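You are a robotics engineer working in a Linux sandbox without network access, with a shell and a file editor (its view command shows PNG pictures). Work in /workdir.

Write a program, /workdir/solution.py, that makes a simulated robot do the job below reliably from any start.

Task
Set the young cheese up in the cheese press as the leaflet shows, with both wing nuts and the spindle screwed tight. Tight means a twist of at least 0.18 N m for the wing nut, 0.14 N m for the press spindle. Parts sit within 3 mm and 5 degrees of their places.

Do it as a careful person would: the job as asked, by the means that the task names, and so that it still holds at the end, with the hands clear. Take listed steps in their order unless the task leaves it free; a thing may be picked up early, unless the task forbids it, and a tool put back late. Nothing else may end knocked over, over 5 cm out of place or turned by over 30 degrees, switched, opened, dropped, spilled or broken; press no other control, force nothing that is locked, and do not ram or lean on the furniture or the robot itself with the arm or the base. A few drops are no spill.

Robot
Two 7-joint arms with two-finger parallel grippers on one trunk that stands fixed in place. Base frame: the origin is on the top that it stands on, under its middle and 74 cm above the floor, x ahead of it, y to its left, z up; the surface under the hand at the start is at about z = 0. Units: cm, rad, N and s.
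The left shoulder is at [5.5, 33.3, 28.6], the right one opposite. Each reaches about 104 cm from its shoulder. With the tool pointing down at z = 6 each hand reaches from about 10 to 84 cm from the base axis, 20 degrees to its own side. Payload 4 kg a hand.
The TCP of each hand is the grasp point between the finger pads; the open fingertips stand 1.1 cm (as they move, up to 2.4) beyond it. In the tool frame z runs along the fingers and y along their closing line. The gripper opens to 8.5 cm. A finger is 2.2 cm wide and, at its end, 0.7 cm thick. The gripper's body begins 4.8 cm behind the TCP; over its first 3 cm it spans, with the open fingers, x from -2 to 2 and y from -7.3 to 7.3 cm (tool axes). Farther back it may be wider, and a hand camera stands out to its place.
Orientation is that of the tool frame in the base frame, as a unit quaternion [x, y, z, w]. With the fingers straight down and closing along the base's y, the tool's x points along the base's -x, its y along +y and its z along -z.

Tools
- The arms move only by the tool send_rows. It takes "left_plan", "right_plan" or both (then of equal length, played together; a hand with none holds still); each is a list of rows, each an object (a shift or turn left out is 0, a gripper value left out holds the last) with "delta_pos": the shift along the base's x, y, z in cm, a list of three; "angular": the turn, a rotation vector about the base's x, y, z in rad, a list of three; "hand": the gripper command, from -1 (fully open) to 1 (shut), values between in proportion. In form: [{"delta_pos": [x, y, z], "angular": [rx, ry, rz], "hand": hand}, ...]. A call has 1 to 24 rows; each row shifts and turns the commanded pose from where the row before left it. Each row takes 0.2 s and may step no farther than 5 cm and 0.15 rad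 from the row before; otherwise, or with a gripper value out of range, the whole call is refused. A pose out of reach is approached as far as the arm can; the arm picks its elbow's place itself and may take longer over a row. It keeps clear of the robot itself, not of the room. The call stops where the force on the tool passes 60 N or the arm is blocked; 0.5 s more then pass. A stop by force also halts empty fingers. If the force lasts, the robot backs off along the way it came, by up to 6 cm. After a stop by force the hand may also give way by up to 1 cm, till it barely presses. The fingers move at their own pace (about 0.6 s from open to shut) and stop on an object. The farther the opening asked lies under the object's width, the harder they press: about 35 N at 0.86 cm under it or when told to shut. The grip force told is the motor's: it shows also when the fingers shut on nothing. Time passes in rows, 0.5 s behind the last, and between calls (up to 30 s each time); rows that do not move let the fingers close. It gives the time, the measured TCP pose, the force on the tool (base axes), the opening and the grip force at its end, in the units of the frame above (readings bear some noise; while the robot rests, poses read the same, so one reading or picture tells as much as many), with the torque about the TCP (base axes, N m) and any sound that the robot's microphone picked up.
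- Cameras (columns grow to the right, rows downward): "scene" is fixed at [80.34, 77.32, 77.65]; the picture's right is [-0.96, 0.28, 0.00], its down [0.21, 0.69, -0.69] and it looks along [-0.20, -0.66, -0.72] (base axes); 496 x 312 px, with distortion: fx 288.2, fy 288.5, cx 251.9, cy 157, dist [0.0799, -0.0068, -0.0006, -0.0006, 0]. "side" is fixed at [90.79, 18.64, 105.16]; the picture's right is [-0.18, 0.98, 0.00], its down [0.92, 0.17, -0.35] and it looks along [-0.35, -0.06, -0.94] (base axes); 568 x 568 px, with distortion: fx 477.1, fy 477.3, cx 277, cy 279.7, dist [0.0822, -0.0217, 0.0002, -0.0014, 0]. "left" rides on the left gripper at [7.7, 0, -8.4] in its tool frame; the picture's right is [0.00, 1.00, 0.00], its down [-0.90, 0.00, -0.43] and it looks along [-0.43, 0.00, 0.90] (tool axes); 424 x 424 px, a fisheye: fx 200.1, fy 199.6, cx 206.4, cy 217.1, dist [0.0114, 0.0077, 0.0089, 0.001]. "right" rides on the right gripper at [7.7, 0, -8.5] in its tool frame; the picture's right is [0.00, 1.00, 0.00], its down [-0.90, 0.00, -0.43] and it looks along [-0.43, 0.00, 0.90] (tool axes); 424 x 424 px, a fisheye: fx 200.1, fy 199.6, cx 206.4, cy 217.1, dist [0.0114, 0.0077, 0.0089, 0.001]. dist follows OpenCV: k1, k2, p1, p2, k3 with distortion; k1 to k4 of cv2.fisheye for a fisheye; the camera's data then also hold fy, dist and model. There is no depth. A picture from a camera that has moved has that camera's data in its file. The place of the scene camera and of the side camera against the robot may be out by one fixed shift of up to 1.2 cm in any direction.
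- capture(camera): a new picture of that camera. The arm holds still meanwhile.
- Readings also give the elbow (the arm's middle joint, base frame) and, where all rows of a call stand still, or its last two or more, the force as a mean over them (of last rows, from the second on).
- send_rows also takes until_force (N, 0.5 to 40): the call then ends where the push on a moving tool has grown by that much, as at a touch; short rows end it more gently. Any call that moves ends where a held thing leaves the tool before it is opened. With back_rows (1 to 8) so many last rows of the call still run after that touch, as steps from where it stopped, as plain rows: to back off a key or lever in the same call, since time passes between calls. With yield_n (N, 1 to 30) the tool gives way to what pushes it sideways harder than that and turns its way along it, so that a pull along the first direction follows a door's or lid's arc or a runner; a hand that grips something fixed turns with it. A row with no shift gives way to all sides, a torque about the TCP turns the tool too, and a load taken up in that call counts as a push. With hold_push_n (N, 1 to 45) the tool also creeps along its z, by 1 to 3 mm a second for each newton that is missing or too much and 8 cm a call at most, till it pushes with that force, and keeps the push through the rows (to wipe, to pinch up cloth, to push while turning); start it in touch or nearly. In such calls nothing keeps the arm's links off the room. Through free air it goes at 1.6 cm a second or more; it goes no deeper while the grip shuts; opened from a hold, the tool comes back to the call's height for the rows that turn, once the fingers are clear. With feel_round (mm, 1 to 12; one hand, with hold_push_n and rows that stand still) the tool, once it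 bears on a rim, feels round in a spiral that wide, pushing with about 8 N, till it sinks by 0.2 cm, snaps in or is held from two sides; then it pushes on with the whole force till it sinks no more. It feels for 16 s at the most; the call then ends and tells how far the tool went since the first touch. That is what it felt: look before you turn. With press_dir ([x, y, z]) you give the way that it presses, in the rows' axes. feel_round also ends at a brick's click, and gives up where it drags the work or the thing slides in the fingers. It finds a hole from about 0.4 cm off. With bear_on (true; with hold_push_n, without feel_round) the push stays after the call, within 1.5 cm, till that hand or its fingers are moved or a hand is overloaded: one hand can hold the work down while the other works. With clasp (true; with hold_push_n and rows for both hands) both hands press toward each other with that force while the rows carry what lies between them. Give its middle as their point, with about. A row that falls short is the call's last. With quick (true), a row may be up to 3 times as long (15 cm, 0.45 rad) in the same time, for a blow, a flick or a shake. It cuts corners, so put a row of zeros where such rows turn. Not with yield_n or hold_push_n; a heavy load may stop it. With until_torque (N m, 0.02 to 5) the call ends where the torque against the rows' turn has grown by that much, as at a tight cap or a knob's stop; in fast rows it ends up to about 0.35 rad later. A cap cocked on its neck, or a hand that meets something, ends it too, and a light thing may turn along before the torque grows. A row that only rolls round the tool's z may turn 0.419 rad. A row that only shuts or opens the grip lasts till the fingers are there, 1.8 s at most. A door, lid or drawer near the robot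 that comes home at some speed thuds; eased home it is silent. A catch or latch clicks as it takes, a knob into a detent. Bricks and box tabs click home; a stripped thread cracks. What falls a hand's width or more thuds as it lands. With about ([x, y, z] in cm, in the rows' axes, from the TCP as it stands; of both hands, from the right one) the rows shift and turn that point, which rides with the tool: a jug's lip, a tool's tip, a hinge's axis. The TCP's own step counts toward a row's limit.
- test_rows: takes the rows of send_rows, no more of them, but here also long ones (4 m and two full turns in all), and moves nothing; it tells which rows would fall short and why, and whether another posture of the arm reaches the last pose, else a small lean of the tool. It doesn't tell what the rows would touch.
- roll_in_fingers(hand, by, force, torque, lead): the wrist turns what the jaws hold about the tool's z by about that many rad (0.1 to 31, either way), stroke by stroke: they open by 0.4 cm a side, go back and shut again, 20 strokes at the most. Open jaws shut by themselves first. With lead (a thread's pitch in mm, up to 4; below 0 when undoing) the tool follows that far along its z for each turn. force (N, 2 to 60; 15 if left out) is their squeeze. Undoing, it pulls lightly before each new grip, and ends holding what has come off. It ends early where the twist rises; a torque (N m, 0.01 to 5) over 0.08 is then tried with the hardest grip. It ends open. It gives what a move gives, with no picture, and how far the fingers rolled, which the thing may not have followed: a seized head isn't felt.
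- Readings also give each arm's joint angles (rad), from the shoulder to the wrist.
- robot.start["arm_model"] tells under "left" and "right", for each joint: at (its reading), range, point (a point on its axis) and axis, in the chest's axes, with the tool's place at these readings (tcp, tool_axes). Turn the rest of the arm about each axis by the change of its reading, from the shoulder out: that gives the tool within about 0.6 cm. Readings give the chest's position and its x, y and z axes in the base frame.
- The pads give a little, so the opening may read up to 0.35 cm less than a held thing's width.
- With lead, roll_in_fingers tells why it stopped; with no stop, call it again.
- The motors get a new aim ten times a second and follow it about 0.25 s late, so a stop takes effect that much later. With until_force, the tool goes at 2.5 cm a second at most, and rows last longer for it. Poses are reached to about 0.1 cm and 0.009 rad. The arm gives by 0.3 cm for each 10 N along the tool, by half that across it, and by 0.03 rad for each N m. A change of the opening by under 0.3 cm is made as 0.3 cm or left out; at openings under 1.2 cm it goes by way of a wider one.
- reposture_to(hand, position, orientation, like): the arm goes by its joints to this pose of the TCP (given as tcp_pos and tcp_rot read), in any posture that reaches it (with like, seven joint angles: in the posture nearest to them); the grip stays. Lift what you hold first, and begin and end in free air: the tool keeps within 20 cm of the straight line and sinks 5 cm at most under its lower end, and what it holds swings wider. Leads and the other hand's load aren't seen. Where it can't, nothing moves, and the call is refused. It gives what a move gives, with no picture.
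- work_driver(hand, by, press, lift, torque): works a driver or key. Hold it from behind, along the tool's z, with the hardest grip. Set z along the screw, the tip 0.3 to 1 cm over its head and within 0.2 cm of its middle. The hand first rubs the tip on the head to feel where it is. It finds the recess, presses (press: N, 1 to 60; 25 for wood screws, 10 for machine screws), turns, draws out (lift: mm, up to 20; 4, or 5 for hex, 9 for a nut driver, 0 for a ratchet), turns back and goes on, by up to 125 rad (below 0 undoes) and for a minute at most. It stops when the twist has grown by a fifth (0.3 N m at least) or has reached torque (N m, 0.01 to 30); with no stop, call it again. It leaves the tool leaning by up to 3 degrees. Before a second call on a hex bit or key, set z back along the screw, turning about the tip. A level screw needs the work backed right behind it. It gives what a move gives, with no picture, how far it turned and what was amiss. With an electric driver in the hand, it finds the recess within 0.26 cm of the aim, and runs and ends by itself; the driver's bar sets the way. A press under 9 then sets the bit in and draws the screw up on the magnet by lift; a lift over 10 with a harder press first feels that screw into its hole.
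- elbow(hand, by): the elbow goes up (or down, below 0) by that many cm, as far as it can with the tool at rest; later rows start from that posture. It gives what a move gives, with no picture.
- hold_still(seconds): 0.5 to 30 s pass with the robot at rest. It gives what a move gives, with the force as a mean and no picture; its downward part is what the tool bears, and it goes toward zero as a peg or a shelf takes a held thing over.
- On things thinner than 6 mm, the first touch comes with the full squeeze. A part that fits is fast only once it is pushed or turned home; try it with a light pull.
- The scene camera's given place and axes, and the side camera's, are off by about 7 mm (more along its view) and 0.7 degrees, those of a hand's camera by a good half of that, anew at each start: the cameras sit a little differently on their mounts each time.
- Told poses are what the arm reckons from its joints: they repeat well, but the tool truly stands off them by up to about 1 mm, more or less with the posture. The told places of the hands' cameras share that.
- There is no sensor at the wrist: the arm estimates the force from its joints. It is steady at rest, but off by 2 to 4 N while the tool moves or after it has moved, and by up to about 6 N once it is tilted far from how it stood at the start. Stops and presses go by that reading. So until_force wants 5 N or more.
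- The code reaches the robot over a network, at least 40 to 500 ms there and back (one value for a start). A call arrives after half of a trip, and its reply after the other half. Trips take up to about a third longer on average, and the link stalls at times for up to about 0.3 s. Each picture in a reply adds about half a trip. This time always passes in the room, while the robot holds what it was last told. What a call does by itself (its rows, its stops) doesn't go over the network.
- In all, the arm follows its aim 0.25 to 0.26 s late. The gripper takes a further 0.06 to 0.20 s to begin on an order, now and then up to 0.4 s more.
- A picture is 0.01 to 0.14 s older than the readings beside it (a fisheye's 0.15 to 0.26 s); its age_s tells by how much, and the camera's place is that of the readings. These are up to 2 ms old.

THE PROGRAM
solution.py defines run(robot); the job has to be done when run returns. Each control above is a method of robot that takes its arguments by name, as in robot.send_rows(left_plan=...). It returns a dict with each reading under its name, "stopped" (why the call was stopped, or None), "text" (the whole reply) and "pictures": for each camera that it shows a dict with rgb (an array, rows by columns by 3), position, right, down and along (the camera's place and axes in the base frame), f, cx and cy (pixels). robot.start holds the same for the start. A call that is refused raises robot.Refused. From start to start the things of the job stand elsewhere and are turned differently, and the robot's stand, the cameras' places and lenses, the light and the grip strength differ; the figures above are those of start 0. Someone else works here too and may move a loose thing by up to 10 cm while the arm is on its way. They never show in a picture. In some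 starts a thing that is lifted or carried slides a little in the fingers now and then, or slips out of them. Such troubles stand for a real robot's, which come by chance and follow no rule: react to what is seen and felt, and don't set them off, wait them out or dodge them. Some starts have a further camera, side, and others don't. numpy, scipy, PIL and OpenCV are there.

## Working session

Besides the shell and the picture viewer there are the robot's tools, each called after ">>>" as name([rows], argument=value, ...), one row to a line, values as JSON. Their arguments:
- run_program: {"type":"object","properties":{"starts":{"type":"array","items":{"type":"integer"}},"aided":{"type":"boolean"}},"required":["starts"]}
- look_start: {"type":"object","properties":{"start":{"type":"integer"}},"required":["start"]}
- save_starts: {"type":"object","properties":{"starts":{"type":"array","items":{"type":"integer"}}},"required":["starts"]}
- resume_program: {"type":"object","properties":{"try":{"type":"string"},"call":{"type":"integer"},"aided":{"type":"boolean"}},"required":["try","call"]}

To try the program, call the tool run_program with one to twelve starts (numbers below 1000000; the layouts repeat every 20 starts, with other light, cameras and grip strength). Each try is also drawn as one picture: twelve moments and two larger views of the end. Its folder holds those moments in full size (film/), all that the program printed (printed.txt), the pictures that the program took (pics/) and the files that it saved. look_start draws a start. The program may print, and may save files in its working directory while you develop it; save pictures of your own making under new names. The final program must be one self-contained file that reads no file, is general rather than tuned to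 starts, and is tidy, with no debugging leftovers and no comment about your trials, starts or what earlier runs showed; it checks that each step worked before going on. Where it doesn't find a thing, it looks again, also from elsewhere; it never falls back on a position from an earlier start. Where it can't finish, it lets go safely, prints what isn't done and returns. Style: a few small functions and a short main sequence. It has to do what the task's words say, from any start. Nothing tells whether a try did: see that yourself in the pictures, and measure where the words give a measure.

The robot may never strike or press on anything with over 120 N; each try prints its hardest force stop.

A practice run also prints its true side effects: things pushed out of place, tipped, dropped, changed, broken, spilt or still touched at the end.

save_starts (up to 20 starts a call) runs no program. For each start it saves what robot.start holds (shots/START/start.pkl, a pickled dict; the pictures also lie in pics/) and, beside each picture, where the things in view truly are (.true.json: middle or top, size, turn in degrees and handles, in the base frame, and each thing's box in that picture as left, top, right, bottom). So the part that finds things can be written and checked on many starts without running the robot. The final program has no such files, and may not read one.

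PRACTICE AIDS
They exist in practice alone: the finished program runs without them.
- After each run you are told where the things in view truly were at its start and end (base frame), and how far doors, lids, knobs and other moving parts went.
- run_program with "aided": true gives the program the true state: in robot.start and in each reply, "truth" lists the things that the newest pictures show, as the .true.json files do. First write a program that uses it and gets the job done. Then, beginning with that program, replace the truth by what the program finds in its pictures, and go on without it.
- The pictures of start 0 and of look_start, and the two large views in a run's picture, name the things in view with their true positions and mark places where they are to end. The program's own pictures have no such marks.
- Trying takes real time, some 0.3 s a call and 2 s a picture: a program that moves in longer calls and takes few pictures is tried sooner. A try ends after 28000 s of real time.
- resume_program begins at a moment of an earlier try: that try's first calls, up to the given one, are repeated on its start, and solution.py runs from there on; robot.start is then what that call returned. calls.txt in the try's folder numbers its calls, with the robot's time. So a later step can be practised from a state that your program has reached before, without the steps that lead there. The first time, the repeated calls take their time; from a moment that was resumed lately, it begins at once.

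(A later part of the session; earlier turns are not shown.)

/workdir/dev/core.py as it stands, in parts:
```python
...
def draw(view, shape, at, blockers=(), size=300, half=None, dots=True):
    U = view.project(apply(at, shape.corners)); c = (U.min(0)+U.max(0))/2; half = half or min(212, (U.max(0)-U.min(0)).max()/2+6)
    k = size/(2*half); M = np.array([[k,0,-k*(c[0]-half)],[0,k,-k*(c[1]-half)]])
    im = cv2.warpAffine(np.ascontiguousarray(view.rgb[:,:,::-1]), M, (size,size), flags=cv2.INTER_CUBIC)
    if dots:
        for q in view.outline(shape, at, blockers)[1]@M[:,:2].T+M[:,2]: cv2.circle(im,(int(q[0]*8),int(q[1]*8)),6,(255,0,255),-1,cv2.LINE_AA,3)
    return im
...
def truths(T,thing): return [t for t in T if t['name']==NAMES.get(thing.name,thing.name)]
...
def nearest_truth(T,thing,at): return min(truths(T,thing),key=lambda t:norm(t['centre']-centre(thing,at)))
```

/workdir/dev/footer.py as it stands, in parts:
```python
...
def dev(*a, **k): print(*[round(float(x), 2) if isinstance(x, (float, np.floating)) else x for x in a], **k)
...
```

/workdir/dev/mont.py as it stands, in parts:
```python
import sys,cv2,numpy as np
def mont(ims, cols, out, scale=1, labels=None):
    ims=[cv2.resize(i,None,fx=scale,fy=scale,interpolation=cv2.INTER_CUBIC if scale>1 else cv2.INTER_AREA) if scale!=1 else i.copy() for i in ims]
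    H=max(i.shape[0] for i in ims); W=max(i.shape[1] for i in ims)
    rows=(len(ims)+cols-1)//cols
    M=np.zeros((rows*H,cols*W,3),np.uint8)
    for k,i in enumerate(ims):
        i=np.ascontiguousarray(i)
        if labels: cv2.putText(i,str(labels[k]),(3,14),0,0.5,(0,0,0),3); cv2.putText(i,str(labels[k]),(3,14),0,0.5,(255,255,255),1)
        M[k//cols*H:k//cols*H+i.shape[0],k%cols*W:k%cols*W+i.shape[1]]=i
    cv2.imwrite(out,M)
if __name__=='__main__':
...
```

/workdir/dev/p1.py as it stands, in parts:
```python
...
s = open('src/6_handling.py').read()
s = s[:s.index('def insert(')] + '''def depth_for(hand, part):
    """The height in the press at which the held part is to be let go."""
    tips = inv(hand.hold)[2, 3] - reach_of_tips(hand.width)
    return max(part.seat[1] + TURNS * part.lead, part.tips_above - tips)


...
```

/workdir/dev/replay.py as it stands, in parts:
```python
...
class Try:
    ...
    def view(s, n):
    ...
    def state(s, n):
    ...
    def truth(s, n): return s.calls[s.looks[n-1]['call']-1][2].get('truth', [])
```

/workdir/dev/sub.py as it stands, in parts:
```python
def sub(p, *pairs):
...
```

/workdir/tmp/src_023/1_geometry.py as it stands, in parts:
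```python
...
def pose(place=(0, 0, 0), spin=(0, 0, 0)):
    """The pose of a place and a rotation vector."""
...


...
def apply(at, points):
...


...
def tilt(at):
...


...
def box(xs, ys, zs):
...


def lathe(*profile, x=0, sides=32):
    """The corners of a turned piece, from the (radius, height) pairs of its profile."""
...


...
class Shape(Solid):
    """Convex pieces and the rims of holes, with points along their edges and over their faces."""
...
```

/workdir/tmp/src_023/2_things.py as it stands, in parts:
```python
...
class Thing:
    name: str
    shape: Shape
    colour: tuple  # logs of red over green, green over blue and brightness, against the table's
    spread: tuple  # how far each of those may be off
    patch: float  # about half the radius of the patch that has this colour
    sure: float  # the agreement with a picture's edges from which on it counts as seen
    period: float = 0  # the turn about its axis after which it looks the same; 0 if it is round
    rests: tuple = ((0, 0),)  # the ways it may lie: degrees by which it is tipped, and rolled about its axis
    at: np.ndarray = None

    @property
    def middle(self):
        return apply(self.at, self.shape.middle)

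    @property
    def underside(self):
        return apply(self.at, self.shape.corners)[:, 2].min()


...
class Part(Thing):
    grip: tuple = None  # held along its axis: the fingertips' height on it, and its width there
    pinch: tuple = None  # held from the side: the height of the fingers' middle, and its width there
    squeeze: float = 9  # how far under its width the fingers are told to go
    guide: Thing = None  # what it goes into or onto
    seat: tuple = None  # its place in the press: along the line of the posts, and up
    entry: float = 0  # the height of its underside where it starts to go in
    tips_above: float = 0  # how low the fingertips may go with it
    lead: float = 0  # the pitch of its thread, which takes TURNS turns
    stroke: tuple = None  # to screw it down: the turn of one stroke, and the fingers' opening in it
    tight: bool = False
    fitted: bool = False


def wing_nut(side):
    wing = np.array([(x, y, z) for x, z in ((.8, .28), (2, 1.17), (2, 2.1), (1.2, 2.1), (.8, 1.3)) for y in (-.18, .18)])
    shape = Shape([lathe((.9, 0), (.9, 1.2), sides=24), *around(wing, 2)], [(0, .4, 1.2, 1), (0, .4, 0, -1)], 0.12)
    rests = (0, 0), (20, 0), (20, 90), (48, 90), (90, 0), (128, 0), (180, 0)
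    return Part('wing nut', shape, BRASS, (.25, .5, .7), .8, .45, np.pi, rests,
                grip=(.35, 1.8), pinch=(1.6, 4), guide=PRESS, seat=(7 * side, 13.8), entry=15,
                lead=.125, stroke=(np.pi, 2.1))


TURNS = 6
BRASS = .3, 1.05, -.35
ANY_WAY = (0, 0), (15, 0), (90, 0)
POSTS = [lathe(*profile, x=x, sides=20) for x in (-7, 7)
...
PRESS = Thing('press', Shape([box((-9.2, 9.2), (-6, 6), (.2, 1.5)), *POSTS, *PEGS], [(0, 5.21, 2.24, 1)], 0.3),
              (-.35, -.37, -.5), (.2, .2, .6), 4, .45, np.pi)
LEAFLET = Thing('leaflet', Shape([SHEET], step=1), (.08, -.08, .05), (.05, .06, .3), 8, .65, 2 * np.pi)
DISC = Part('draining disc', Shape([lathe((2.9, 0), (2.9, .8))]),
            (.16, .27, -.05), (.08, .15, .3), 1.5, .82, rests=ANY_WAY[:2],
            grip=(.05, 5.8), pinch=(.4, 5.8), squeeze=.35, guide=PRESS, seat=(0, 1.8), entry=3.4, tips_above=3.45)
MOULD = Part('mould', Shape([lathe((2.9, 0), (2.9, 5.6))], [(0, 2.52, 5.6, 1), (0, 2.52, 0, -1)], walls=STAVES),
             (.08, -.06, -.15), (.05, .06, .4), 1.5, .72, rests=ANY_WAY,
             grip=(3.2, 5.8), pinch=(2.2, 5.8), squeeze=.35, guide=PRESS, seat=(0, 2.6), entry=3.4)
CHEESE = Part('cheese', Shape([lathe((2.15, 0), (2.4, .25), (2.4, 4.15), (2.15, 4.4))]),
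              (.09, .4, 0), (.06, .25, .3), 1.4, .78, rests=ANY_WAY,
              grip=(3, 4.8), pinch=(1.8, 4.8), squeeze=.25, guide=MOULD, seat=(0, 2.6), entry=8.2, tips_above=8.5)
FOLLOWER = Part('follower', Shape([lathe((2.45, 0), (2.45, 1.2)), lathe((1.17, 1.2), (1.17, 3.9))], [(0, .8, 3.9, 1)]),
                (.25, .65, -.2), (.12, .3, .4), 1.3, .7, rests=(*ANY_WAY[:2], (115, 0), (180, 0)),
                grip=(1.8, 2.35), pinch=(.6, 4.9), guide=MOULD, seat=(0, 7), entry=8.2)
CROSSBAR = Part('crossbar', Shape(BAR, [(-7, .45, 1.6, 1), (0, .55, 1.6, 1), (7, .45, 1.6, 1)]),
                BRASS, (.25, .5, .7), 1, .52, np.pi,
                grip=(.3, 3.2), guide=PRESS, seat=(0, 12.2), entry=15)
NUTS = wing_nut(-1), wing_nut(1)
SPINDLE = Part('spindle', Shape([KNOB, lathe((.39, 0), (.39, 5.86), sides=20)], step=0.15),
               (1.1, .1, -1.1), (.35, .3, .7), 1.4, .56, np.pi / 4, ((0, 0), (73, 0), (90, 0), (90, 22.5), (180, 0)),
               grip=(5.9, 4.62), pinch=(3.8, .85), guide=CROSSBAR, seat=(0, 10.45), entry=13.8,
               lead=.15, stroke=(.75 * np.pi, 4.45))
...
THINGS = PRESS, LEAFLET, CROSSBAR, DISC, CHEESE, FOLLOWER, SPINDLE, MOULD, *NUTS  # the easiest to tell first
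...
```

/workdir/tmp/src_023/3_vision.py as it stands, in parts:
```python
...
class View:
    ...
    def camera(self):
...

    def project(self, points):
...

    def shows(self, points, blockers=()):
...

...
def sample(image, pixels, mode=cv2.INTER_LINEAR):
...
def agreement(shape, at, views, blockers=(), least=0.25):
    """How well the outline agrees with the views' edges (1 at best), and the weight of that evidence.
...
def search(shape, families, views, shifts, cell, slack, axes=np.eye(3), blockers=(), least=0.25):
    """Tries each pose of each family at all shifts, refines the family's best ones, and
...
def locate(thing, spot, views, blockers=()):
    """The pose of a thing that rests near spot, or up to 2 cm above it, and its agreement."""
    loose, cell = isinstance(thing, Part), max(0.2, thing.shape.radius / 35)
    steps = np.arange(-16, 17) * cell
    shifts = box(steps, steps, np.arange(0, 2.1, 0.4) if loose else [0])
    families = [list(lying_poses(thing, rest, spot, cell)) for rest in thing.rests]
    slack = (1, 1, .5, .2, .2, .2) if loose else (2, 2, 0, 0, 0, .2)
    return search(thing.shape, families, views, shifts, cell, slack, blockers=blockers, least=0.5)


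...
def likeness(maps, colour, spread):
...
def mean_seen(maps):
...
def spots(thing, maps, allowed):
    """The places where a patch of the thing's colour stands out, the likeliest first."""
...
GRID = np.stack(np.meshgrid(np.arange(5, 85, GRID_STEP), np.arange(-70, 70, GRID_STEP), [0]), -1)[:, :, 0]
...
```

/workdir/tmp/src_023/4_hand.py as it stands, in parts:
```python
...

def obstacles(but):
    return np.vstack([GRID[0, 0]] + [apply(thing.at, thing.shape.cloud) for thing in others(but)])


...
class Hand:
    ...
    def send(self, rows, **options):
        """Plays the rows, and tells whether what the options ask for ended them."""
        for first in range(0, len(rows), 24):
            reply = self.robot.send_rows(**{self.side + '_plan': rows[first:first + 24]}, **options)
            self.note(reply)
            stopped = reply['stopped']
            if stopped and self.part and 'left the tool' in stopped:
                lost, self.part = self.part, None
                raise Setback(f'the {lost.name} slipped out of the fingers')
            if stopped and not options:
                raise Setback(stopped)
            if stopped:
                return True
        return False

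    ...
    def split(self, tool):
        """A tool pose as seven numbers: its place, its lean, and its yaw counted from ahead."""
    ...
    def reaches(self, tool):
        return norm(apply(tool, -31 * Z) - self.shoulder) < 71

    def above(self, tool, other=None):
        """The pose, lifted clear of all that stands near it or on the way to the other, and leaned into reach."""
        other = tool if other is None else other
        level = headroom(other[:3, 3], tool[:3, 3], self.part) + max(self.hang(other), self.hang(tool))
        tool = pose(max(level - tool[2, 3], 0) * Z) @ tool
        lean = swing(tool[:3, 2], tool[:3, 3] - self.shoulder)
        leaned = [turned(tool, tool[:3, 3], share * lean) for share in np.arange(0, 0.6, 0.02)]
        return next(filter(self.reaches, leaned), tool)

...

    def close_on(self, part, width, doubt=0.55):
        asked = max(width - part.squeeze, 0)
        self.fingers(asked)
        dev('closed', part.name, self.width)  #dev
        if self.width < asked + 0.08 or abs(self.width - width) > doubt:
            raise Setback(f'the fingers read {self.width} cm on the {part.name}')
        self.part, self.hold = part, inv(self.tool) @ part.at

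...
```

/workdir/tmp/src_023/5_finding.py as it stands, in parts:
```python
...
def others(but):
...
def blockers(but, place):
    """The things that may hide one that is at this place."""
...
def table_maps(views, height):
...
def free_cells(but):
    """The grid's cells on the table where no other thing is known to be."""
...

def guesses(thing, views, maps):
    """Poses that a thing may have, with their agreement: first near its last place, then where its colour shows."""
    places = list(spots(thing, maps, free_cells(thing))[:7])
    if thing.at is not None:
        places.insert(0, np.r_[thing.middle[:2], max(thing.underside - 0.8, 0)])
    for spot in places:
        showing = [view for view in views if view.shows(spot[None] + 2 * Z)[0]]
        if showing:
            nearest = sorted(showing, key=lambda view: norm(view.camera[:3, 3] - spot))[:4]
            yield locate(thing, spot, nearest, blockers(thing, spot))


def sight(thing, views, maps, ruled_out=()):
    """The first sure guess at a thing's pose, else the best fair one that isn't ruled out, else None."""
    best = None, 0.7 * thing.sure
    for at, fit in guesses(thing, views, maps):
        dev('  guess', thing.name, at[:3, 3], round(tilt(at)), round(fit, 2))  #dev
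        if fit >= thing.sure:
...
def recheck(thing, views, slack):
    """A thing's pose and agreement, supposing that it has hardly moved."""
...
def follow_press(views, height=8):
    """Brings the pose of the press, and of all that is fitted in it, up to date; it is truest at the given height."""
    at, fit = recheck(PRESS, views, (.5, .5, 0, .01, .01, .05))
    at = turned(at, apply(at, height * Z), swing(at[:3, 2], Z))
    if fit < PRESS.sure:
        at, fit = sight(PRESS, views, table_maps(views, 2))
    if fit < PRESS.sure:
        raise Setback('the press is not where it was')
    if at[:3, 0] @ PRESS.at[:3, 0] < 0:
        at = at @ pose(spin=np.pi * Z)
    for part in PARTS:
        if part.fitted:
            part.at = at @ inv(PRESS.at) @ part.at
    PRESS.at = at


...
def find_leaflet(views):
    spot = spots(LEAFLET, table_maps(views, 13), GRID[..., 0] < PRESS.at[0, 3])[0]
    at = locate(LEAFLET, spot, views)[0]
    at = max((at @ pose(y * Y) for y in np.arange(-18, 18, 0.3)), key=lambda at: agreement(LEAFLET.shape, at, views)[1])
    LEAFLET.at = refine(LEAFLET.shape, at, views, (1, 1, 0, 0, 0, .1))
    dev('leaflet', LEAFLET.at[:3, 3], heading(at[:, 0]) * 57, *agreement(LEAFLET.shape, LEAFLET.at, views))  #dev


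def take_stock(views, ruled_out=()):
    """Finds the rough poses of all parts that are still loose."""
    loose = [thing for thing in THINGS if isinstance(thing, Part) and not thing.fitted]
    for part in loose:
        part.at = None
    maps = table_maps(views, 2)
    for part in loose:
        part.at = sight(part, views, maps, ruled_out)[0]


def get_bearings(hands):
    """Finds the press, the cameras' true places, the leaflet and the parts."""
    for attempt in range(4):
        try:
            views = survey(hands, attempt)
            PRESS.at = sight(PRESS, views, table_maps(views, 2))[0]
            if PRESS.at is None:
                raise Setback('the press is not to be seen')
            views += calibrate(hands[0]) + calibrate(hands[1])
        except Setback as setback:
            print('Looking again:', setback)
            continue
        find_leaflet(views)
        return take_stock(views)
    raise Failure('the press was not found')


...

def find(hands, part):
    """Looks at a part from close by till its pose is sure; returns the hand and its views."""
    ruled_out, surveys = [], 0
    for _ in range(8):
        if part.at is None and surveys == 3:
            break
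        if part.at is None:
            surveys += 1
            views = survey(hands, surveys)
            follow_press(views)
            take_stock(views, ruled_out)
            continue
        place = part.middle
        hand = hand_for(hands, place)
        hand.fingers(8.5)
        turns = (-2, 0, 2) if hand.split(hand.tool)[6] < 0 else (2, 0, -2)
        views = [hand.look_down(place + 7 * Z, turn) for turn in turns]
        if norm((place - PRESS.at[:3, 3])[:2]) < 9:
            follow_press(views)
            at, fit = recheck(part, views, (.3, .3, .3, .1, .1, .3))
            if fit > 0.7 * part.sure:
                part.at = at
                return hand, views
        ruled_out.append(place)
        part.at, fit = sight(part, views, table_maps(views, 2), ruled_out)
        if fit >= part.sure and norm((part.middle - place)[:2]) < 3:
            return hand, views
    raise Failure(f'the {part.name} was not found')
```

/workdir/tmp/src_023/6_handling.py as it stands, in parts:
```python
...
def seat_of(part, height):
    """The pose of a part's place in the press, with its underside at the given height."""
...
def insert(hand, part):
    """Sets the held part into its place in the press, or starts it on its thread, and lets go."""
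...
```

```bash
cd /workdir && export OMP_NUM_THREADS=1 && cat > dev/o6.py <<'E'
import re,glob,sys,collections,numpy as np
np.set_printoptions(suppress=True,precision=2,linewidth=190)
ver=collections.defaultdict(list); loc=collections.defaultdict(list); sur=collections.defaultdict(list); lv=collections.defaultdict(list)
for f in sorted(sum((glob.glob('runs/%s*/dev.txt'%r) for r in sys.argv[1:]),[])):
    L=open(f).read().split('\n'); started=False
    for a,b in zip(L,L[1:]):
        m=re.search(r'(recheck|guess) ([a-z ]+) \[.* (-?[\d.]+)$',a)
        if not m: continue
        if b.startswith('in place'): started=True; (ver if m[1]=='recheck' else loc)[m[2]].append(float(m[3]))
        elif not started and m[1]=='guess': sur[m[2]].append(float(m[3]))
        if 'last view' in b: lv[m[2]].append(float(b.split()[-1]))
for t,d in (('verify',ver),('close',loc),('survey',sur),('lastview',lv)):
    print(t)
    for k,v in d.items(): v=np.sort(v); print('  ',k,len(v),v[:14],v[-1])
E
python3 dev/o6.py 023 022
```

```text
verify
   wing nut 31 [0.33 0.34 0.37 0.37 0.38 0.39 0.4  0.4  0.41 0.41 0.41 0.41 0.41 0.42] 0.61
   spindle 16 [0.59 0.6  0.64 0.65 0.65 0.66 0.66 0.66 0.66 0.68 0.69 0.69 0.69 0.7 ] 0.72
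   draining disc 10 [0.91 0.92 0.92 0.92 0.92 0.93 0.93 0.93 0.93 0.94] 0.94
   mould 9 [0.88 0.89 0.89 0.9  0.9  0.91 0.92 0.92 0.94] 0.94
   cheese 9 [0.88 0.89 0.9  0.9  0.9  0.91 0.91 0.91 0.91] 0.91
   follower 8 [0.67 0.69 0.7  0.71 0.72 0.72 0.73 0.75] 0.75
   crossbar 8 [0.62 0.63 0.63 0.65 0.66 0.66 0.67 0.69] 0.69
close
   wing nut 27 [0.47 0.48 0.49 0.52 0.53 0.54 0.55 0.55 0.55 0.55 0.55 0.58 0.58 0.58] 0.66
   spindle 23 [0.65 0.67 0.67 0.68 0.68 0.69 0.69 0.69 0.69 0.7  0.7  0.7  0.71 0.71] 0.8
   draining disc 11 [0.95 0.96 0.96 0.96 0.96 0.96 0.96 0.96 0.96 0.96 0.97] 0.97
   mould 18 [0.89 0.9  0.91 0.91 0.91 0.91 0.91 0.91 0.91 0.91 0.92 0.92 0.92 0.92] 0.96
   cheese 11 [0.88 0.89 0.89 0.9  0.9  0.91 0.91 0.92 0.92 0.93 0.94] 0.94
   follower 9 [0.79 0.85 0.85 0.85 0.85 0.86 0.86 0.87 0.87] 0.87
   crossbar 9 [0.62 0.64 0.64 0.64 0.65 0.65 0.66 0.67 0.67] 0.67
survey
   press 10 [0.48 0.5  0.51 0.52 0.53 0.54 0.59 0.61 0.65 0.65] 0.65
   crossbar 35 [0.15 0.17 0.18 0.19 0.19 0.2  0.2  0.2  0.21 0.22 0.23 0.23 0.23 0.23] 0.73
   draining disc 10 [0.95 0.96 0.96 0.96 0.96 0.97 0.97 0.97 0.97 0.97] 0.97
   cheese 11 [0.66 0.91 0.92 0.93 0.94 0.95 0.95 0.95 0.96 0.96 0.96] 0.96
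   follower 10 [0.77 0.78 0.79 0.8  0.81 0.82 0.85 0.86 0.86 0.88] 0.88
   spindle 10 [0.58 0.59 0.61 0.62 0.63 0.63 0.64 0.64 0.66 0.67] 0.67
   mould 18 [0.11 0.14 0.22 0.23 0.25 0.3  0.4  0.42 0.67 0.83 0.83 0.85 0.86 0.86] 0.96
   wing nut 63 [0.14 0.16 0.17 0.18 0.19 0.19 0.2  0.2  0.21 0.21 0.21 0.22 0.22 0.22] 0.54
lastview
   wing nut 80 [0.4  0.41 0.49 0.51 0.51 0.52 0.53 0.53 0.53 0.53 0.53 0.54 0.54 0.55] 0.75
   spindle 63 [0.5  0.51 0.52 0.55 0.56 0.57 0.57 0.58 0.58 0.58 0.59 0.6  0.62 0.62] 0.82
   draining disc 22 [0.84 0.85 0.86 0.87 0.87 0.87 0.88 0.89 0.89 0.9  0.9  0.9  0.91 0.92] 0.95
   mould 24 [0.79 0.81 0.82 0.83 0.84 0.88 0.88 0.89 0.9  0.9  0.9  0.91 0.91 0.91] 0.96
   cheese 24 [0.58 0.72 0.76 0.76 0.77 0.77 0.79 0.8  0.8  0.81 0.81 0.83 0.84 0.87] 0.92
   follower 19 [0.69 0.75 0.75 0.76 0.78 0.8  0.81 0.81 0.82 0.82 0.82 0.83 0.83 0.83] 0.85
   crossbar 18 [0.59 0.59 0.59 0.6  0.61 0.61 0.61 0.61 0.61 0.62 0.63 0.64 0.64 0.64] 0.71
```

```bash
cd /workdir && export OMP_NUM_THREADS=1 && cat > dev/o7.py <<'E'
from replay import *
import sys
core.dev=lambda *a,**k:None
ims=[];labs=[]
for run in ['023_start%d'%s for s in (2,5,8,10,11,15,16,19)]:
    T = Try(run); o=[]
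    for n in range(19,len(T.looks)-3):
        L=T.looks[n-1:n+3]
        if all(l['width']>8.3 and l['part'] is None for l in L[:3]) and norm((L[0]['tool']-L[2]['tool'])[:3,3])<1 and norm((L[0]['tool']-L[1]['tool'])[:3,3])<1:
            T.state(n+3); d=norm((L[0]['tool'][:2,3]-PRESS.at[:2,3]))
            if d>8 or not CROSSBAR.fitted: continue
            views=[T.view(j) for j in range(n,n+3)]
            if d<2:
                if NUTS[0].fitted: continue
                p=NUTS[0]; keep=p.at; best=0
                for yaw in np.arange(0,np.pi,.3):
                  for h in (0,.75):
                    p.at=seat_of(p,p.seat[1]+h)@pose(spin=yaw*Z); best=max(best,recheck(p,views,(.3,.3,.3,.1,.1,.3))[1])
                o.append('none %.2f'%best); p.at=keep; continue
            p=min(NUTS,key=lambda p:norm(p.middle-L[0]['tool'][:3,3]))
            at,fit=recheck(p,views,(.3,.3,.3,.1,.1,.3)); t=nearest_truth(T.truth(n),p,at)
            o.append('%.2f dz%.2f/%.2f'%(fit,at[2,3]-13.8,t['centre'][2]-14.85))
            if fit<.4:
                for v in views: ims.append(draw(v,p.shape,at,blockers(p,p.middle),size=200,half=32)); labs.append('%s %.2f'%(run[-2:],fit))
    print(run,o)
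mont(ims[:18],6,'tmp/o1.png',labels=labs)
E
python3 dev/o7.py
```

```text
023_start2 ['none 0.16', '0.54 dz0.63/0.65', '0.62 dz-0.10/-0.05', '0.47 dz0.64/0.65', '0.53 dz-0.06/-0.05']
023_start5 ['none 0.15', '0.55 dz0.71/0.65', '0.59 dz-0.00/-0.05', '0.61 dz0.70/0.65', '0.36 dz-0.09/-0.05']
023_start8 ['none 0.12', '0.58 dz0.69/0.65', '0.55 dz-0.07/-0.05', '0.60 dz0.66/0.65', '0.51 dz-0.07/-0.05']
023_start10 ['none 0.16', '0.59 dz0.64/0.65', '0.59 dz-0.04/-0.05', '0.60 dz0.64/0.65', '0.61 dz-0.10/-0.05']
023_start11 ['none 0.11', '0.59 dz0.58/0.65', '0.36 dz-0.14/-0.05', '0.61 dz0.63/0.65', '0.60 dz-0.12/-0.05']
023_start15 ['none 0.15', '0.57 dz0.58/0.65', '0.38 dz-0.19/-0.05', '0.59 dz0.55/0.65', '0.60 dz-0.17/-0.05']
023_start16 ['none 0.13', '0.59 dz0.64/0.65', '0.36 dz-0.04/-0.05', '0.55 dz-0.03/-0.05', '0.58 dz0.70/0.65', '0.50 dz-0.05/0.05']
023_start19 ['none 0.12', '0.58 dz0.67/0.65', '0.53 dz-0.01/-0.05', '0.56 dz0.71/0.65', '0.57 dz-0.02/-0.05']
```

View /workdir/tmp/o1.png

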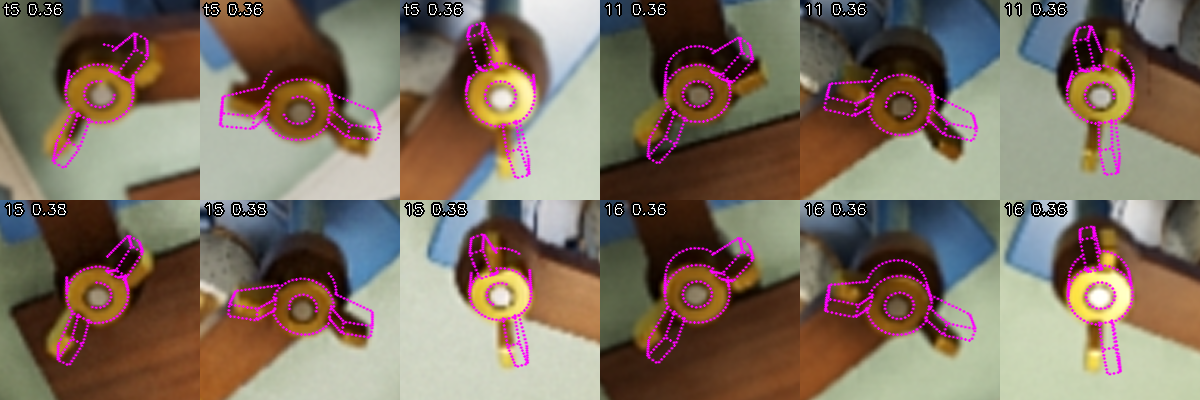

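```bash
cd /workdir && export OMP_NUM_THREADS=1 && cat > dev/o8.py <<'E'
from replay import *
import sys
core.dev=lambda *a,**k:None
cols={}
for run in ['023_start%d'%s for s in (2,5,7,8,10,11,15,16,17,19)]+['021_start%d'%s for s in (0,1,3,4)]:
    T = Try(run); T.state(19)
    views=[T.view(n) for n in (1,2,3,4,5,6,7,8,9,10,11,14,15,16)]
    maps=table_maps(views,2); keep={t:t.at for t in THINGS}; o=[]
    loose=[t for t in THINGS if isinstance(t,Part)]
    for p in loose: p.at=None
    for p in loose:
        if keep[p] is None: o.append('?'); continue
        S=spots(p,maps,free_cells(p)); p.at=keep[p]; d=norm((S-p.middle)[:,:2],axis=1)
        o.append('%s:%s'%(p.name[:4],(np.flatnonzero(d<3.2).tolist()+['-'])[0]))
        if p is CROSSBAR:
            pts=apply(p.at,np.array([[x,0,1.6] for x in (-5,-4,-3,3,4,5)])); c=[]
            for v in views:
                sh=v.shows(pts)
                if sh.any():
                    r,g,b=np.log(sample(v.rgb,v.project(pts[sh])[None])[0]+10.).T; c.append(np.c_[r-g,g-b,g]-v.hand.tint)
            c=np.vstack(c); o.append('%s+-%s'%(np.median(c,0),c.std(0)))
    print(run,*o)
E
python3 dev/o8.py
```

```text
023_start2 cros:1 [ 0.59  0.71 -0.73]+-[0.12 0.22 0.16] drai:0 chee:1 foll:0 spin:0 moul:- wing:1 wing:0
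023_start5 cros:3 [ 0.65  0.73 -0.83]+-[0.17 0.26 0.28] drai:0 chee:0 foll:0 spin:0 moul:0 wing:0 wing:0
023_start7 cros:2 [ 0.63  0.54 -0.92]+-[0.13 0.18 0.29] drai:0 chee:0 foll:0 spin:0 moul:0 wing:0 wing:0
023_start8 cros:2 [ 0.66  0.59 -0.89]+-[0.13 0.21 0.24] drai:0 chee:0 foll:0 spin:0 moul:0 wing:0 wing:0
023_start10 cros:3 [ 0.67  0.62 -0.87]+-[0.13 0.22 0.23] drai:0 chee:0 foll:0 spin:0 moul:0 wing:2 wing:0
023_start11 cros:5 [ 0.66  0.67 -0.86]+-[0.18 0.27 0.28] drai:0 chee:0 foll:0 spin:0 moul:1 wing:0 wing:1
023_start15 cros:1 [ 0.55  0.68 -0.72]+-[0.19 0.3  0.31] drai:0 chee:0 foll:0 spin:0 moul:0 wing:2 wing:0
023_start16 cros:2 [ 0.65  0.58 -0.9 ]+-[0.11 0.18 0.16] drai:0 chee:0 foll:0 spin:0 moul:0 wing:0 wing:0
023_start17 cros:2 [ 0.62  0.81 -0.75]+-[0.15 0.28 0.24] drai:0 chee:0 foll:0 spin:0 moul:0 wing:0 wing:1
023_start19 cros:4 [ 0.69  0.66 -0.93]+-[0.18 0.26 0.33] drai:0 chee:0 foll:0 spin:0 moul:0 wing:0 wing:0
021_start0 cros:1 [ 0.56  0.69 -0.78]+-[0.12 0.23 0.21] drai:0 chee:0 foll:0 spin:0 moul:0 wing:0 wing:0
021_start1 cros:3 [ 0.62  0.71 -0.81]+-[0.15 0.24 0.26] drai:0 chee:0 foll:0 spin:0 moul:1 wing:1 wing:0
021_start3 cros:3 [ 0.6   0.7  -0.77]+-[0.12 0.21 0.17] drai:0 chee:0 foll:0 spin:0 moul:0 wing:0 wing:0
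021_start4 cros:2 [ 0.62  0.6  -0.89]+-[0.14 0.22 0.26] drai:0 chee:0 foll:0 spin:0 moul:- wing:0 wing:0
```

```bash
cd /workdir && export OMP_NUM_THREADS=1 && sed -n 1,32p runs/023_start2/dev.txt | cut -c1-110 | grep -n "mould"; grep -n "mould" runs/023_start2/dev.txt | sed -n 1,20p | cut -c1-120; cat > dev/o8.py <<'E'
from replay import *
import sys
core.dev=lambda *a,**k:None
for run in ['023_start%d'%s for s in (2,5,7,8,10,11,15,16,17,19)]+['021_start%d'%s for s in (0,1,3,4)]:
    T = Try(run); T.state(19)
    views=[T.view(n) for n in (1,2,3,4,5,6,7,8,9,10,11,14,15,16)]
    maps=table_maps(views,2); keep={t:t.at for t in THINGS}; o=[]
    loose=[t for t in THINGS if isinstance(t,Part)]
    for p in loose: p.at=None
    for col,sp in (((.63,.66,-.83),(.1,.25,.4)),((.63,.66,-.83),(.15,.3,.5)),((.68,.75,-.8),(.12,.25,.4)),((.68,.75,-.8),(.15,.3,.5))):
        CROSSBAR.colour,CROSSBAR.spread=col,sp
        S=spots(CROSSBAR,maps,free_cells(CROSSBAR)); d=norm((S-apply(keep[CROSSBAR],Z))[:,:2],axis=1)
        o.append([(np.flatnonzero(d<r).tolist()+['-'])[0] for r in (3.5,9)])
    print(run,*o)
    if run in ('023_start2','021_start4'):
        for p in loose: p.at=keep[p]
        MOULD.at=None
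        t=truths(T.L['start'].get('truth',[]),MOULD); print(t, keep[MOULD] if keep[MOULD] is None else keep[MOULD][:3,3])
        like=likeness(maps,MOULD.colour,MOULD.spread); fc=free_cells(MOULD)
        cv2.imwrite('tmp/m%s.png'%run[-1],np.hstack([np.dstack([like*255,like*255,like*255*fc]), (np.exp(mean_seen(maps[...,2]))*150)[...,None].repeat(3,2)]).clip(0,255).astype(np.uint8))
        print(spots(MOULD,maps,fc)[:7,:2])
E
python3 dev/o8.py; python3 dev/mont.py tmp/o1.png 2 1.3 tmp/m2.png tmp/m4.png
```

```text
12:  guess mould [ 26.75 -23.84   2.93] 88 0.3
13:  guess mould [ 65.08 -45.95   0.93] 0 0.85
12:  guess mould [ 26.75 -23.84   2.93] 88 0.3
13:  guess mould [ 65.08 -45.95   0.93] 0 0.85
43:[117/29][120/30][123/31]  guess mould [ 65.1  -45.98   0.76] 0 0.92
44:in place? mould [-41.   -26.86  -1.84] 0.0
45:roomiest mould 7.04 [ 65.09 -45.98   5.95  -0.    -0.     0.    -0.03]
46:[129/32]  recheck mould [ 0.01 -0.01 -0.  ] 0.1 0.91
48:[132/33]  recheck mould [ 0.01 -0.01  0.  ] 0.0 0.9
50:closed mould 5.8
51:roomiest mould 1.39 [44.01 -1.63  7.77 -0.    0.    0.   -0.04]
59:lowered mould False -0.0
61:  recheck mould [-0.11 -0.04 -0.  ] 0.1 0.89
62:in place? mould [-0.06  0.11 -0.  ] 0.1
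77:  recheck mould [0.09 0.05 0.  ] 0.1 0.95
81:  recheck mould [-0.01  0.    0.  ] 0.1 0.86
99:  recheck mould [0.01 0.02 0.  ] 0.1 0.94
103:  recheck mould [ 0.04 -0.    0.  ] 0.1 0.85
023_start2 ['-', 0] ['-', 0] ['-', 0] ['-', 0]
[{'name': 'cheese mould', 'centre': [65.1, -45.9, 3.6], 'size': [5.8, 5.8, 5.6], 'yaw': -12.0, 'tilt': 0, 'foot_top_z': [0.8, 6.4]}] [ 65.08 -45.95   0.93]
[[ 28.8  -30.1 ]
 [ 67.3  -49.  ]
 [ 40.7   11.9 ]
 [ 66.95  25.55]
 [ 57.85  49.7 ]
 [ 72.2   34.65]
 [ 37.55   7.35]]
023_start5 [2, 0] [2, 0] ['-', 0] ['-', 0]
023_start7 ['-', 0] ['-', 0] [2, 0] [2, 0]
023_start8 ['-', 0] ['-', 0] [2, 0] ['-', 0]
023_start10 ['-', 0] ['-', 0] [2, 0] ['-', 0]
023_start11 [2, 0] ['-', 0] [1, 0] [2, 0]
023_start15 [2, 0] ['-', 0] [2, 0] [2, 0]
023_start16 ['-', 0] ['-', 0] ['-', 0] ['-', 0]
023_start17 [3, 0] ['-', 0] [2, 0] [2, 0]
023_start19 ['-', 0] ['-', 0] [1, 0] [2, 0]
021_start0 ['-', 0] ['-', 0] [1, 0] [2, 0]
021_start1 ['-', 0] ['-', 0] ['-', 0] ['-', 0]
021_start3 ['-', 0] ['-', 0] [1, 0] [2, 0]
021_start4 [1, 0] [1, 0] ['-', 0] ['-', 0]
[{'name': 'cheese mould', 'centre': [60.4, -35.4, 3.6], 'size': [5.8, 5.8, 5.6], 'yaw': -88.0, 'tilt': 0, 'foot_top_z': [0.8, 6.4]}] [ 60.38 -35.41   0.98]
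[[ 63.45 -37.1 ]
 [ 63.8  -43.05]
 [ 23.2   24.85]
 [ 31.95  13.3 ]
 [ 50.5  -46.2 ]
 [ 41.4  -16.8 ]
 [ 36.15   9.45]]
```

View /workdir/tmp/o1.png

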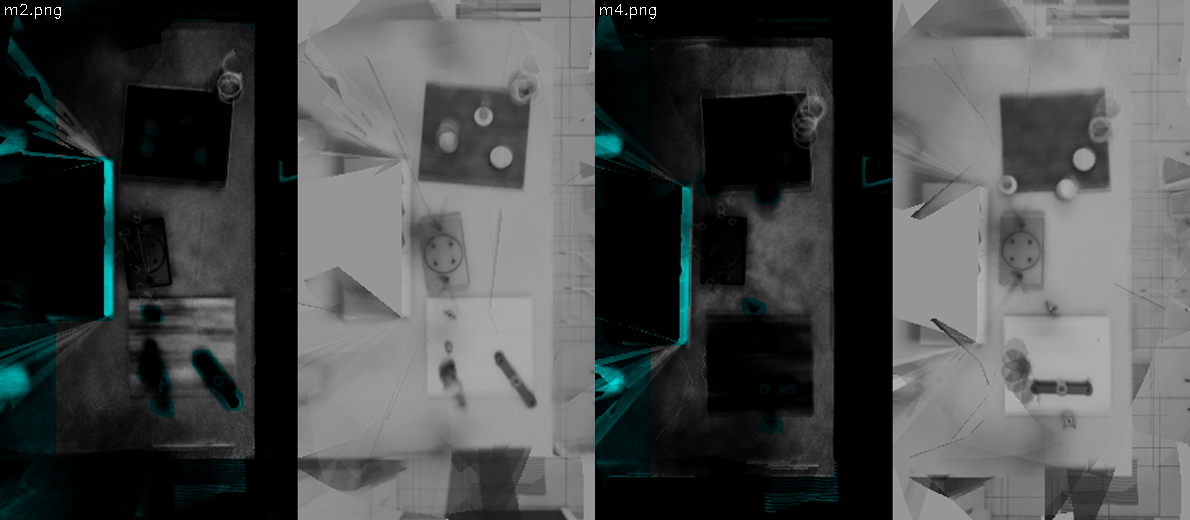

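```bash
cd /workdir && export OMP_NUM_THREADS=1 && cat > dev/o8.py <<'E'
from replay import *
import sys
core.dev=lambda *a,**k:None
for run in ['023_start%d'%s for s in (2,5,7,8,10,11,15,16,17,19)]+['021_start%d'%s for s in (0,1,3,4)]:
    T = Try(run); T.state(19)
    views=[T.view(n) for n in (1,2,3,4,5,6,7,8,9,10,11,14,15,16)]
    t0=time.time(); maps={h:table_maps(views,h) for h in (2,3.5,5)}; dt=(time.time()-t0)/3; keep={t:t.at for t in THINGS}; o=[]
    loose=[t for t in THINGS if isinstance(t,Part)]
    def rank(p,m,r=2.5):
        p.at=None; S=spots(p,m,free_cells(p)); p.at=keep[p]; d=norm((S-p.middle)[:,:2],axis=1); i=np.flatnonzero(d<4.5)
        return '%d(%.1f)'%(i[0],d[i[0]]) if len(i) else '-'
    for p in loose: p.at=None
    CROSSBAR.colour,CROSSBAR.spread=(.68,.72,-.8),(.12,.25,.4)
    o.append('bar')
    for patch in (1.6,2.2,3): CROSSBAR.patch=patch; o.append(rank(CROSSBAR,maps[2]))
    for p in loose[1:]:
        if p in (CHEESE,MOULD,SPINDLE): o+=[p.name[:3]]+[rank(p,maps[h]) for h in maps]
        p.at=keep[p]
    print(run[-2:],*o)
print(dt)
E
python3 dev/o8.py
```

```text
t2 bar - - 1(4.2) che 1(1.6) 0(0.7) 0(1.0) spi 0(0.6) 0(0.7) 0(1.0) mou 1(3.8) 1(2.5) 2(2.2)
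t5 bar - 0(4.0) 0(3.3) che 0(0.5) 0(0.4) 0(0.9) spi 0(0.5) 0(0.5) 0(1.2) mou 0(1.6) 0(2.0) 0(1.8)
t7 bar - 0(4.4) 1(3.7) che 0(0.8) 0(1.2) 0(1.6) spi 0(0.4) 0(0.3) 0(1.0) mou 0(1.4) 0(0.6) 0(1.2)
t8 bar - - 1(4.0) che 0(0.8) 0(0.7) 0(1.0) spi 0(0.2) 0(0.5) 0(0.9) mou 0(2.5) 0(1.7) 0(2.1)
10 bar 1(4.5) 0(4.5) 0(4.2) che 0(0.9) 0(0.3) 0(0.9) spi 0(0.4) 0(0.4) 0(1.2) mou 0(2.0) 0(1.3) 4(1.8)
11 bar 1(4.5) 0(4.5) 1(3.7) che 0(0.7) 0(0.6) 0(0.8) spi 0(1.1) 0(2.3) 0(3.6) mou 1(2.2) 5(3.2) 4(2.7)
15 bar - - 2(4.4) che 0(1.7) 0(0.6) 0(0.9) spi 0(0.3) 0(0.5) 0(0.8) mou 0(2.3) 0(0.9) 1(1.7)
16 bar - 1(4.4) 0(3.6) che 0(0.9) 0(0.2) 0(0.5) spi 0(1.2) 0(0.5) 0(0.5) mou 0(1.5) 0(0.6) 0(1.3)
17 bar - - 2(3.6) che 0(0.4) 0(0.8) 3(1.0) spi 0(1.5) 0(0.7) 0(0.5) mou 0(1.5) 0(2.3) 0(1.9)
19 bar - 0(4.2) 1(3.1) che 0(1.4) 0(0.1) 0(0.7) spi 0(0.6) 0(0.9) 0(1.3) mou 0(0.7) 0(1.5) 0(3.3)
t0 bar - 1(4.3) 0(4.4) che 0(0.6) 0(0.4) 0(1.2) spi 0(2.3) 0(1.0) 0(0.2) mou 0(1.6) 0(0.4) 0(1.2)
t1 bar - - 2(4.2) che 0(0.6) 0(0.3) 0(1.1) spi 0(0.9) 0(0.7) 0(1.6) mou 1(3.0) 1(2.1) 3(2.0)
t3 bar - 0(4.4) 1(3.9) che 0(1.0) 0(1.2) 0(1.6) spi 0(2.9) 0(1.8) 0(0.8) mou 0(3.0) 0(1.6) 0(1.9)
t4 bar - 1(4.3) 0(4.4) che 0(1.2) 0(1.5) 0(1.6) spi 0(3.0) 0(1.8) 0(0.9) mou 0(3.5) 0(2.5) 2(4.1)
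0.819015900293986
```

```bash
cd /workdir && export OMP_NUM_THREADS=1 && cat > dev/p1.py <<'E'
from sub import sub
sub('src/2_things.py',
("""    rests: tuple = ((0, 0),)  # the ways it may lie: degrees by which it is tipped, and rolled about its axis
""","""    rests: tuple = ((0, 0),)  # the ways it may lie: degrees by which it is tipped, and rolled about its axis
    level: float = 2  # the height over the table at which its colour is looked for
"""),
("# held from the side: the height of the fingers' middle, and its width there","# held from the side: the heights that the fingers' middle may have, and its width"),
("shape, BRASS, (.25, .5, .7), .8, .45, np.pi, rests,\n                grip=(.35, 1.8), pinch=(1.6, 4)","shape, (.3, 1.05, -.35), (.25, .5, .7), .8, .42, np.pi, rests,\n                grip=(.35, 1.8), pinch=([1.6], 4)"),
("BRASS = .3, 1.05, -.35\n",""),
("8, .65, 2 * np.pi)\n","8, .65, 2 * np.pi, level=13)\nHOLDER = Thing('holder', Shape([lathe((.95, .8), (.95, 3.8))], [(0, .5, 3.8, 1)], 0.12), (), (), 0, .45)\n"),
("pinch=(.4, 5.8)","pinch=([.4], 5.8)"),
("1.5, .72, rests=ANY_WAY,\n             grip=(3.2, 5.8), pinch=(2.2, 5.8)","1.5, .72, rests=ANY_WAY, level=3.5,\n             grip=(3.2, 5.8), pinch=([2.2], 5.8)"),
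("1.4, .78, rests=ANY_WAY,\n              grip=(3, 4.8), pinch=(1.8, 4.8)","1.4, .81, rests=ANY_WAY, level=3.5,\n              grip=(3, 4.8), pinch=([1.8], 4.8)"),
("1.3, .7, rests","1.3, .62, rests"),
("pinch=(.6, 4.9)","pinch=([.6], 4.9)"),
("BRASS, (.25, .5, .7), 1, .52, np.pi,","(.66, .7, -.8), (.12, .25, .4), 2.4, .52, np.pi,"),
("1.4, .56, np.pi / 4, ((0, 0), (73, 0), (90, 0), (90, 22.5), (180, 0)),\n               grip=(5.9, 4.62), pinch=(3.8, .85)","1.4, .54, np.pi / 4, ((0, 0), (73, 0), (90, 0), (90, 22.5), (180, 0)), 3.5,\n               grip=(5.9, 4.62), pinch=([3.8, 2.9, 2, 4.4], .85)"),
)
sub('src/3_vision.py',
("steps = np.arange(-16, 17) * cell","steps = np.arange(-20, 21) * cell"),
)
sub('src/4_hand.py',
("""def obstacles(but):
    return np.vstack([GRID[0, 0]] + [apply(thing.at, thing.shape.cloud) for thing in others(but)])
""","""SNAGS = []  # points of other things that have turned out to be in the fingers' way


def obstacles(but):
    return np.vstack([GRID[0, 0], *SNAGS] + [apply(thing.at, thing.shape.cloud) for thing in others(but)])


def let_fall(part):
    \"\"\"Takes a lost part to have come down on what is below it.\"\"\"
    points = obstacles(part)
    part.at[2, 3] -= part.underside - points[norm((points - part.middle)[:, :2], axis=1) < 3.2, 2].max(initial=0)
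"""),
("""                lost, self.part = self.part, None
""","""                lost, self.part = self.part, None
                let_fall(lost)
"""),
("return norm(apply(tool, -31 * Z) - self.shoulder) < 71","return 26.5 < norm(apply(tool, -31 * Z) - self.shoulder) < 71"),
("for share in np.arange(0, 0.6, 0.02)]","for share in sorted(np.arange(-30, 30) / 50, key=abs)]"),
("""    def close_on(self, part, width, doubt=0.55):
        asked = max(width - part.squeeze, 0)
""","""    def close_on(self, part, width, doubt=0.55):
        asked = max(width - part.squeeze, 0)
"""),
)
sub('src/5_finding.py',
("""def guesses(thing, views, maps):
    \"\"\"Poses that a thing may have, with their agreement: first near its last place, then where its colour shows.\"\"\"
    places = list(spots(thing, maps, free_cells(thing))[:7])
    if thing.at is not None:
        places.insert(0, np.r_[thing.middle[:2], max(thing.underside - 0.8, 0)])
    for spot in places:
        showing = [view for view in views if view.shows(spot[None] + 2 * Z)[0]]
        if showing:
            nearest = sorted(showing, key=lambda view: norm(view.camera[:3, 3] - spot))[:4]
            yield locate(thing, spot, nearest, blockers(thing, spot))


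def sight(thing, views, maps, ruled_out=()):
    \"\"\"The first sure guess at a thing's pose, else the best fair one that isn't ruled out, else None.\"\"\"
    best = None, 0.7 * thing.sure
    for at, fit in guesses(thing, views, maps):
""","""def places_for(thing, views):
    \"\"\"Where to look for a thing: first at its last place, then where its colour shows.\"\"\"
    if thing.at is not None:
        yield np.r_[thing.middle[:2], max(thing.underside - 0.8, 0)]
    yield from spots(thing, table_maps(views, thing.level), free_cells(thing))[:8]


def sight(thing, views, ruled_out=()):
    \"\"\"The first sure pose of a thing, else the best fair one that isn't ruled out, else None; and its agreement.\"\"\"
    best = None, 0.7 * thing.sure
    for spot in places_for(thing, views):
        showing = [view for view in views if view.shows(spot[None] + 2 * Z)[0]]
        if not showing:
            continue
        nearest = sorted(showing, key=lambda view: norm(view.camera[:3, 3] - spot))[:4]
        at, fit = locate(thing, spot, nearest, blockers(thing, spot))
"""),
("(.5, .5, 0, .01, .01, .05)","(.5, .5, 0, .004, .004, .05)"),
("sight(PRESS, views, table_maps(views, 2))\n","sight(PRESS, views)\n"),
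("sight(PRESS, views, table_maps(views, 2))[0]","sight(PRESS, views)[0]"),
("table_maps(views, 13)","table_maps(views, LEAFLET.level)"),
("""    maps = table_maps(views, 2)
    for part in loose:
        part.at = sight(part, views, maps, ruled_out)[0]""","""    for part in loose:
        part.at = sight(part, views, ruled_out)[0]"""),
("""def find(hands, part):""","""def seat_of(part, height=None):
    \"\"\"The pose of a part's place in the press; if a height is given, with its underside there.\"\"\"
    seat = PRESS.at @ pose([part.seat[0], 0, part.seat[1] if height is None else height])
    if part.guide is not PRESS:
        seat[:2, 3] = part.guide.middle[:2]
    return seat


def sight_in_press(part, views):
    \"\"\"The pose and agreement of a part, supposing that it is in its place or on its thread.\"\"\"
    seat, steps = seat_of(part), np.arange(-2, 3) / 10
    family = [seat @ pose(spin=yaw * Z) for yaw in np.arange(0, part.period + 0.01, 0.12)]
    shifts = box(steps, steps, np.arange(0, TURNS * part.lead + 0.1, 0.1))
    at, fit = search(part.shape, [family], views, shifts, 0.1, (.3, .3, .3, .1, .1, .3), blockers=blockers(part, seat[:3, 3]))
    dev('  in press', part.name, (at - seat)[:3, 3], round(tilt(at), 1), round(fit, 2))  #dev
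    return at, fit


def find(hands, part):"""),
("""        if norm((place - PRESS.at[:3, 3])[:2]) < 9:
            follow_press(views)
            at, fit = recheck(part, views, (.3, .3, .3, .1, .1, .3))
            if fit > 0.7 * part.sure:
""","""        if norm((place - PRESS.at[:3, 3])[:2]) < 8:
            follow_press(views)
            at, fit = sight_in_press(part, views)
            if fit >= part.sure:
"""),
("sight(part, views, table_maps(views, 2), ruled_out)","sight(part, views, ruled_out)"),
)
E
cd dev && cat sub.py && cd .. && python3 dev/p1.py
```

```text
def sub(p, *pairs):
    s=open(p).read()
    for a,b in pairs:
        assert s.count(a)==1,(p,a,s.count(a)); s=s.replace(a,b)
    open(p,'w').write(s)
```

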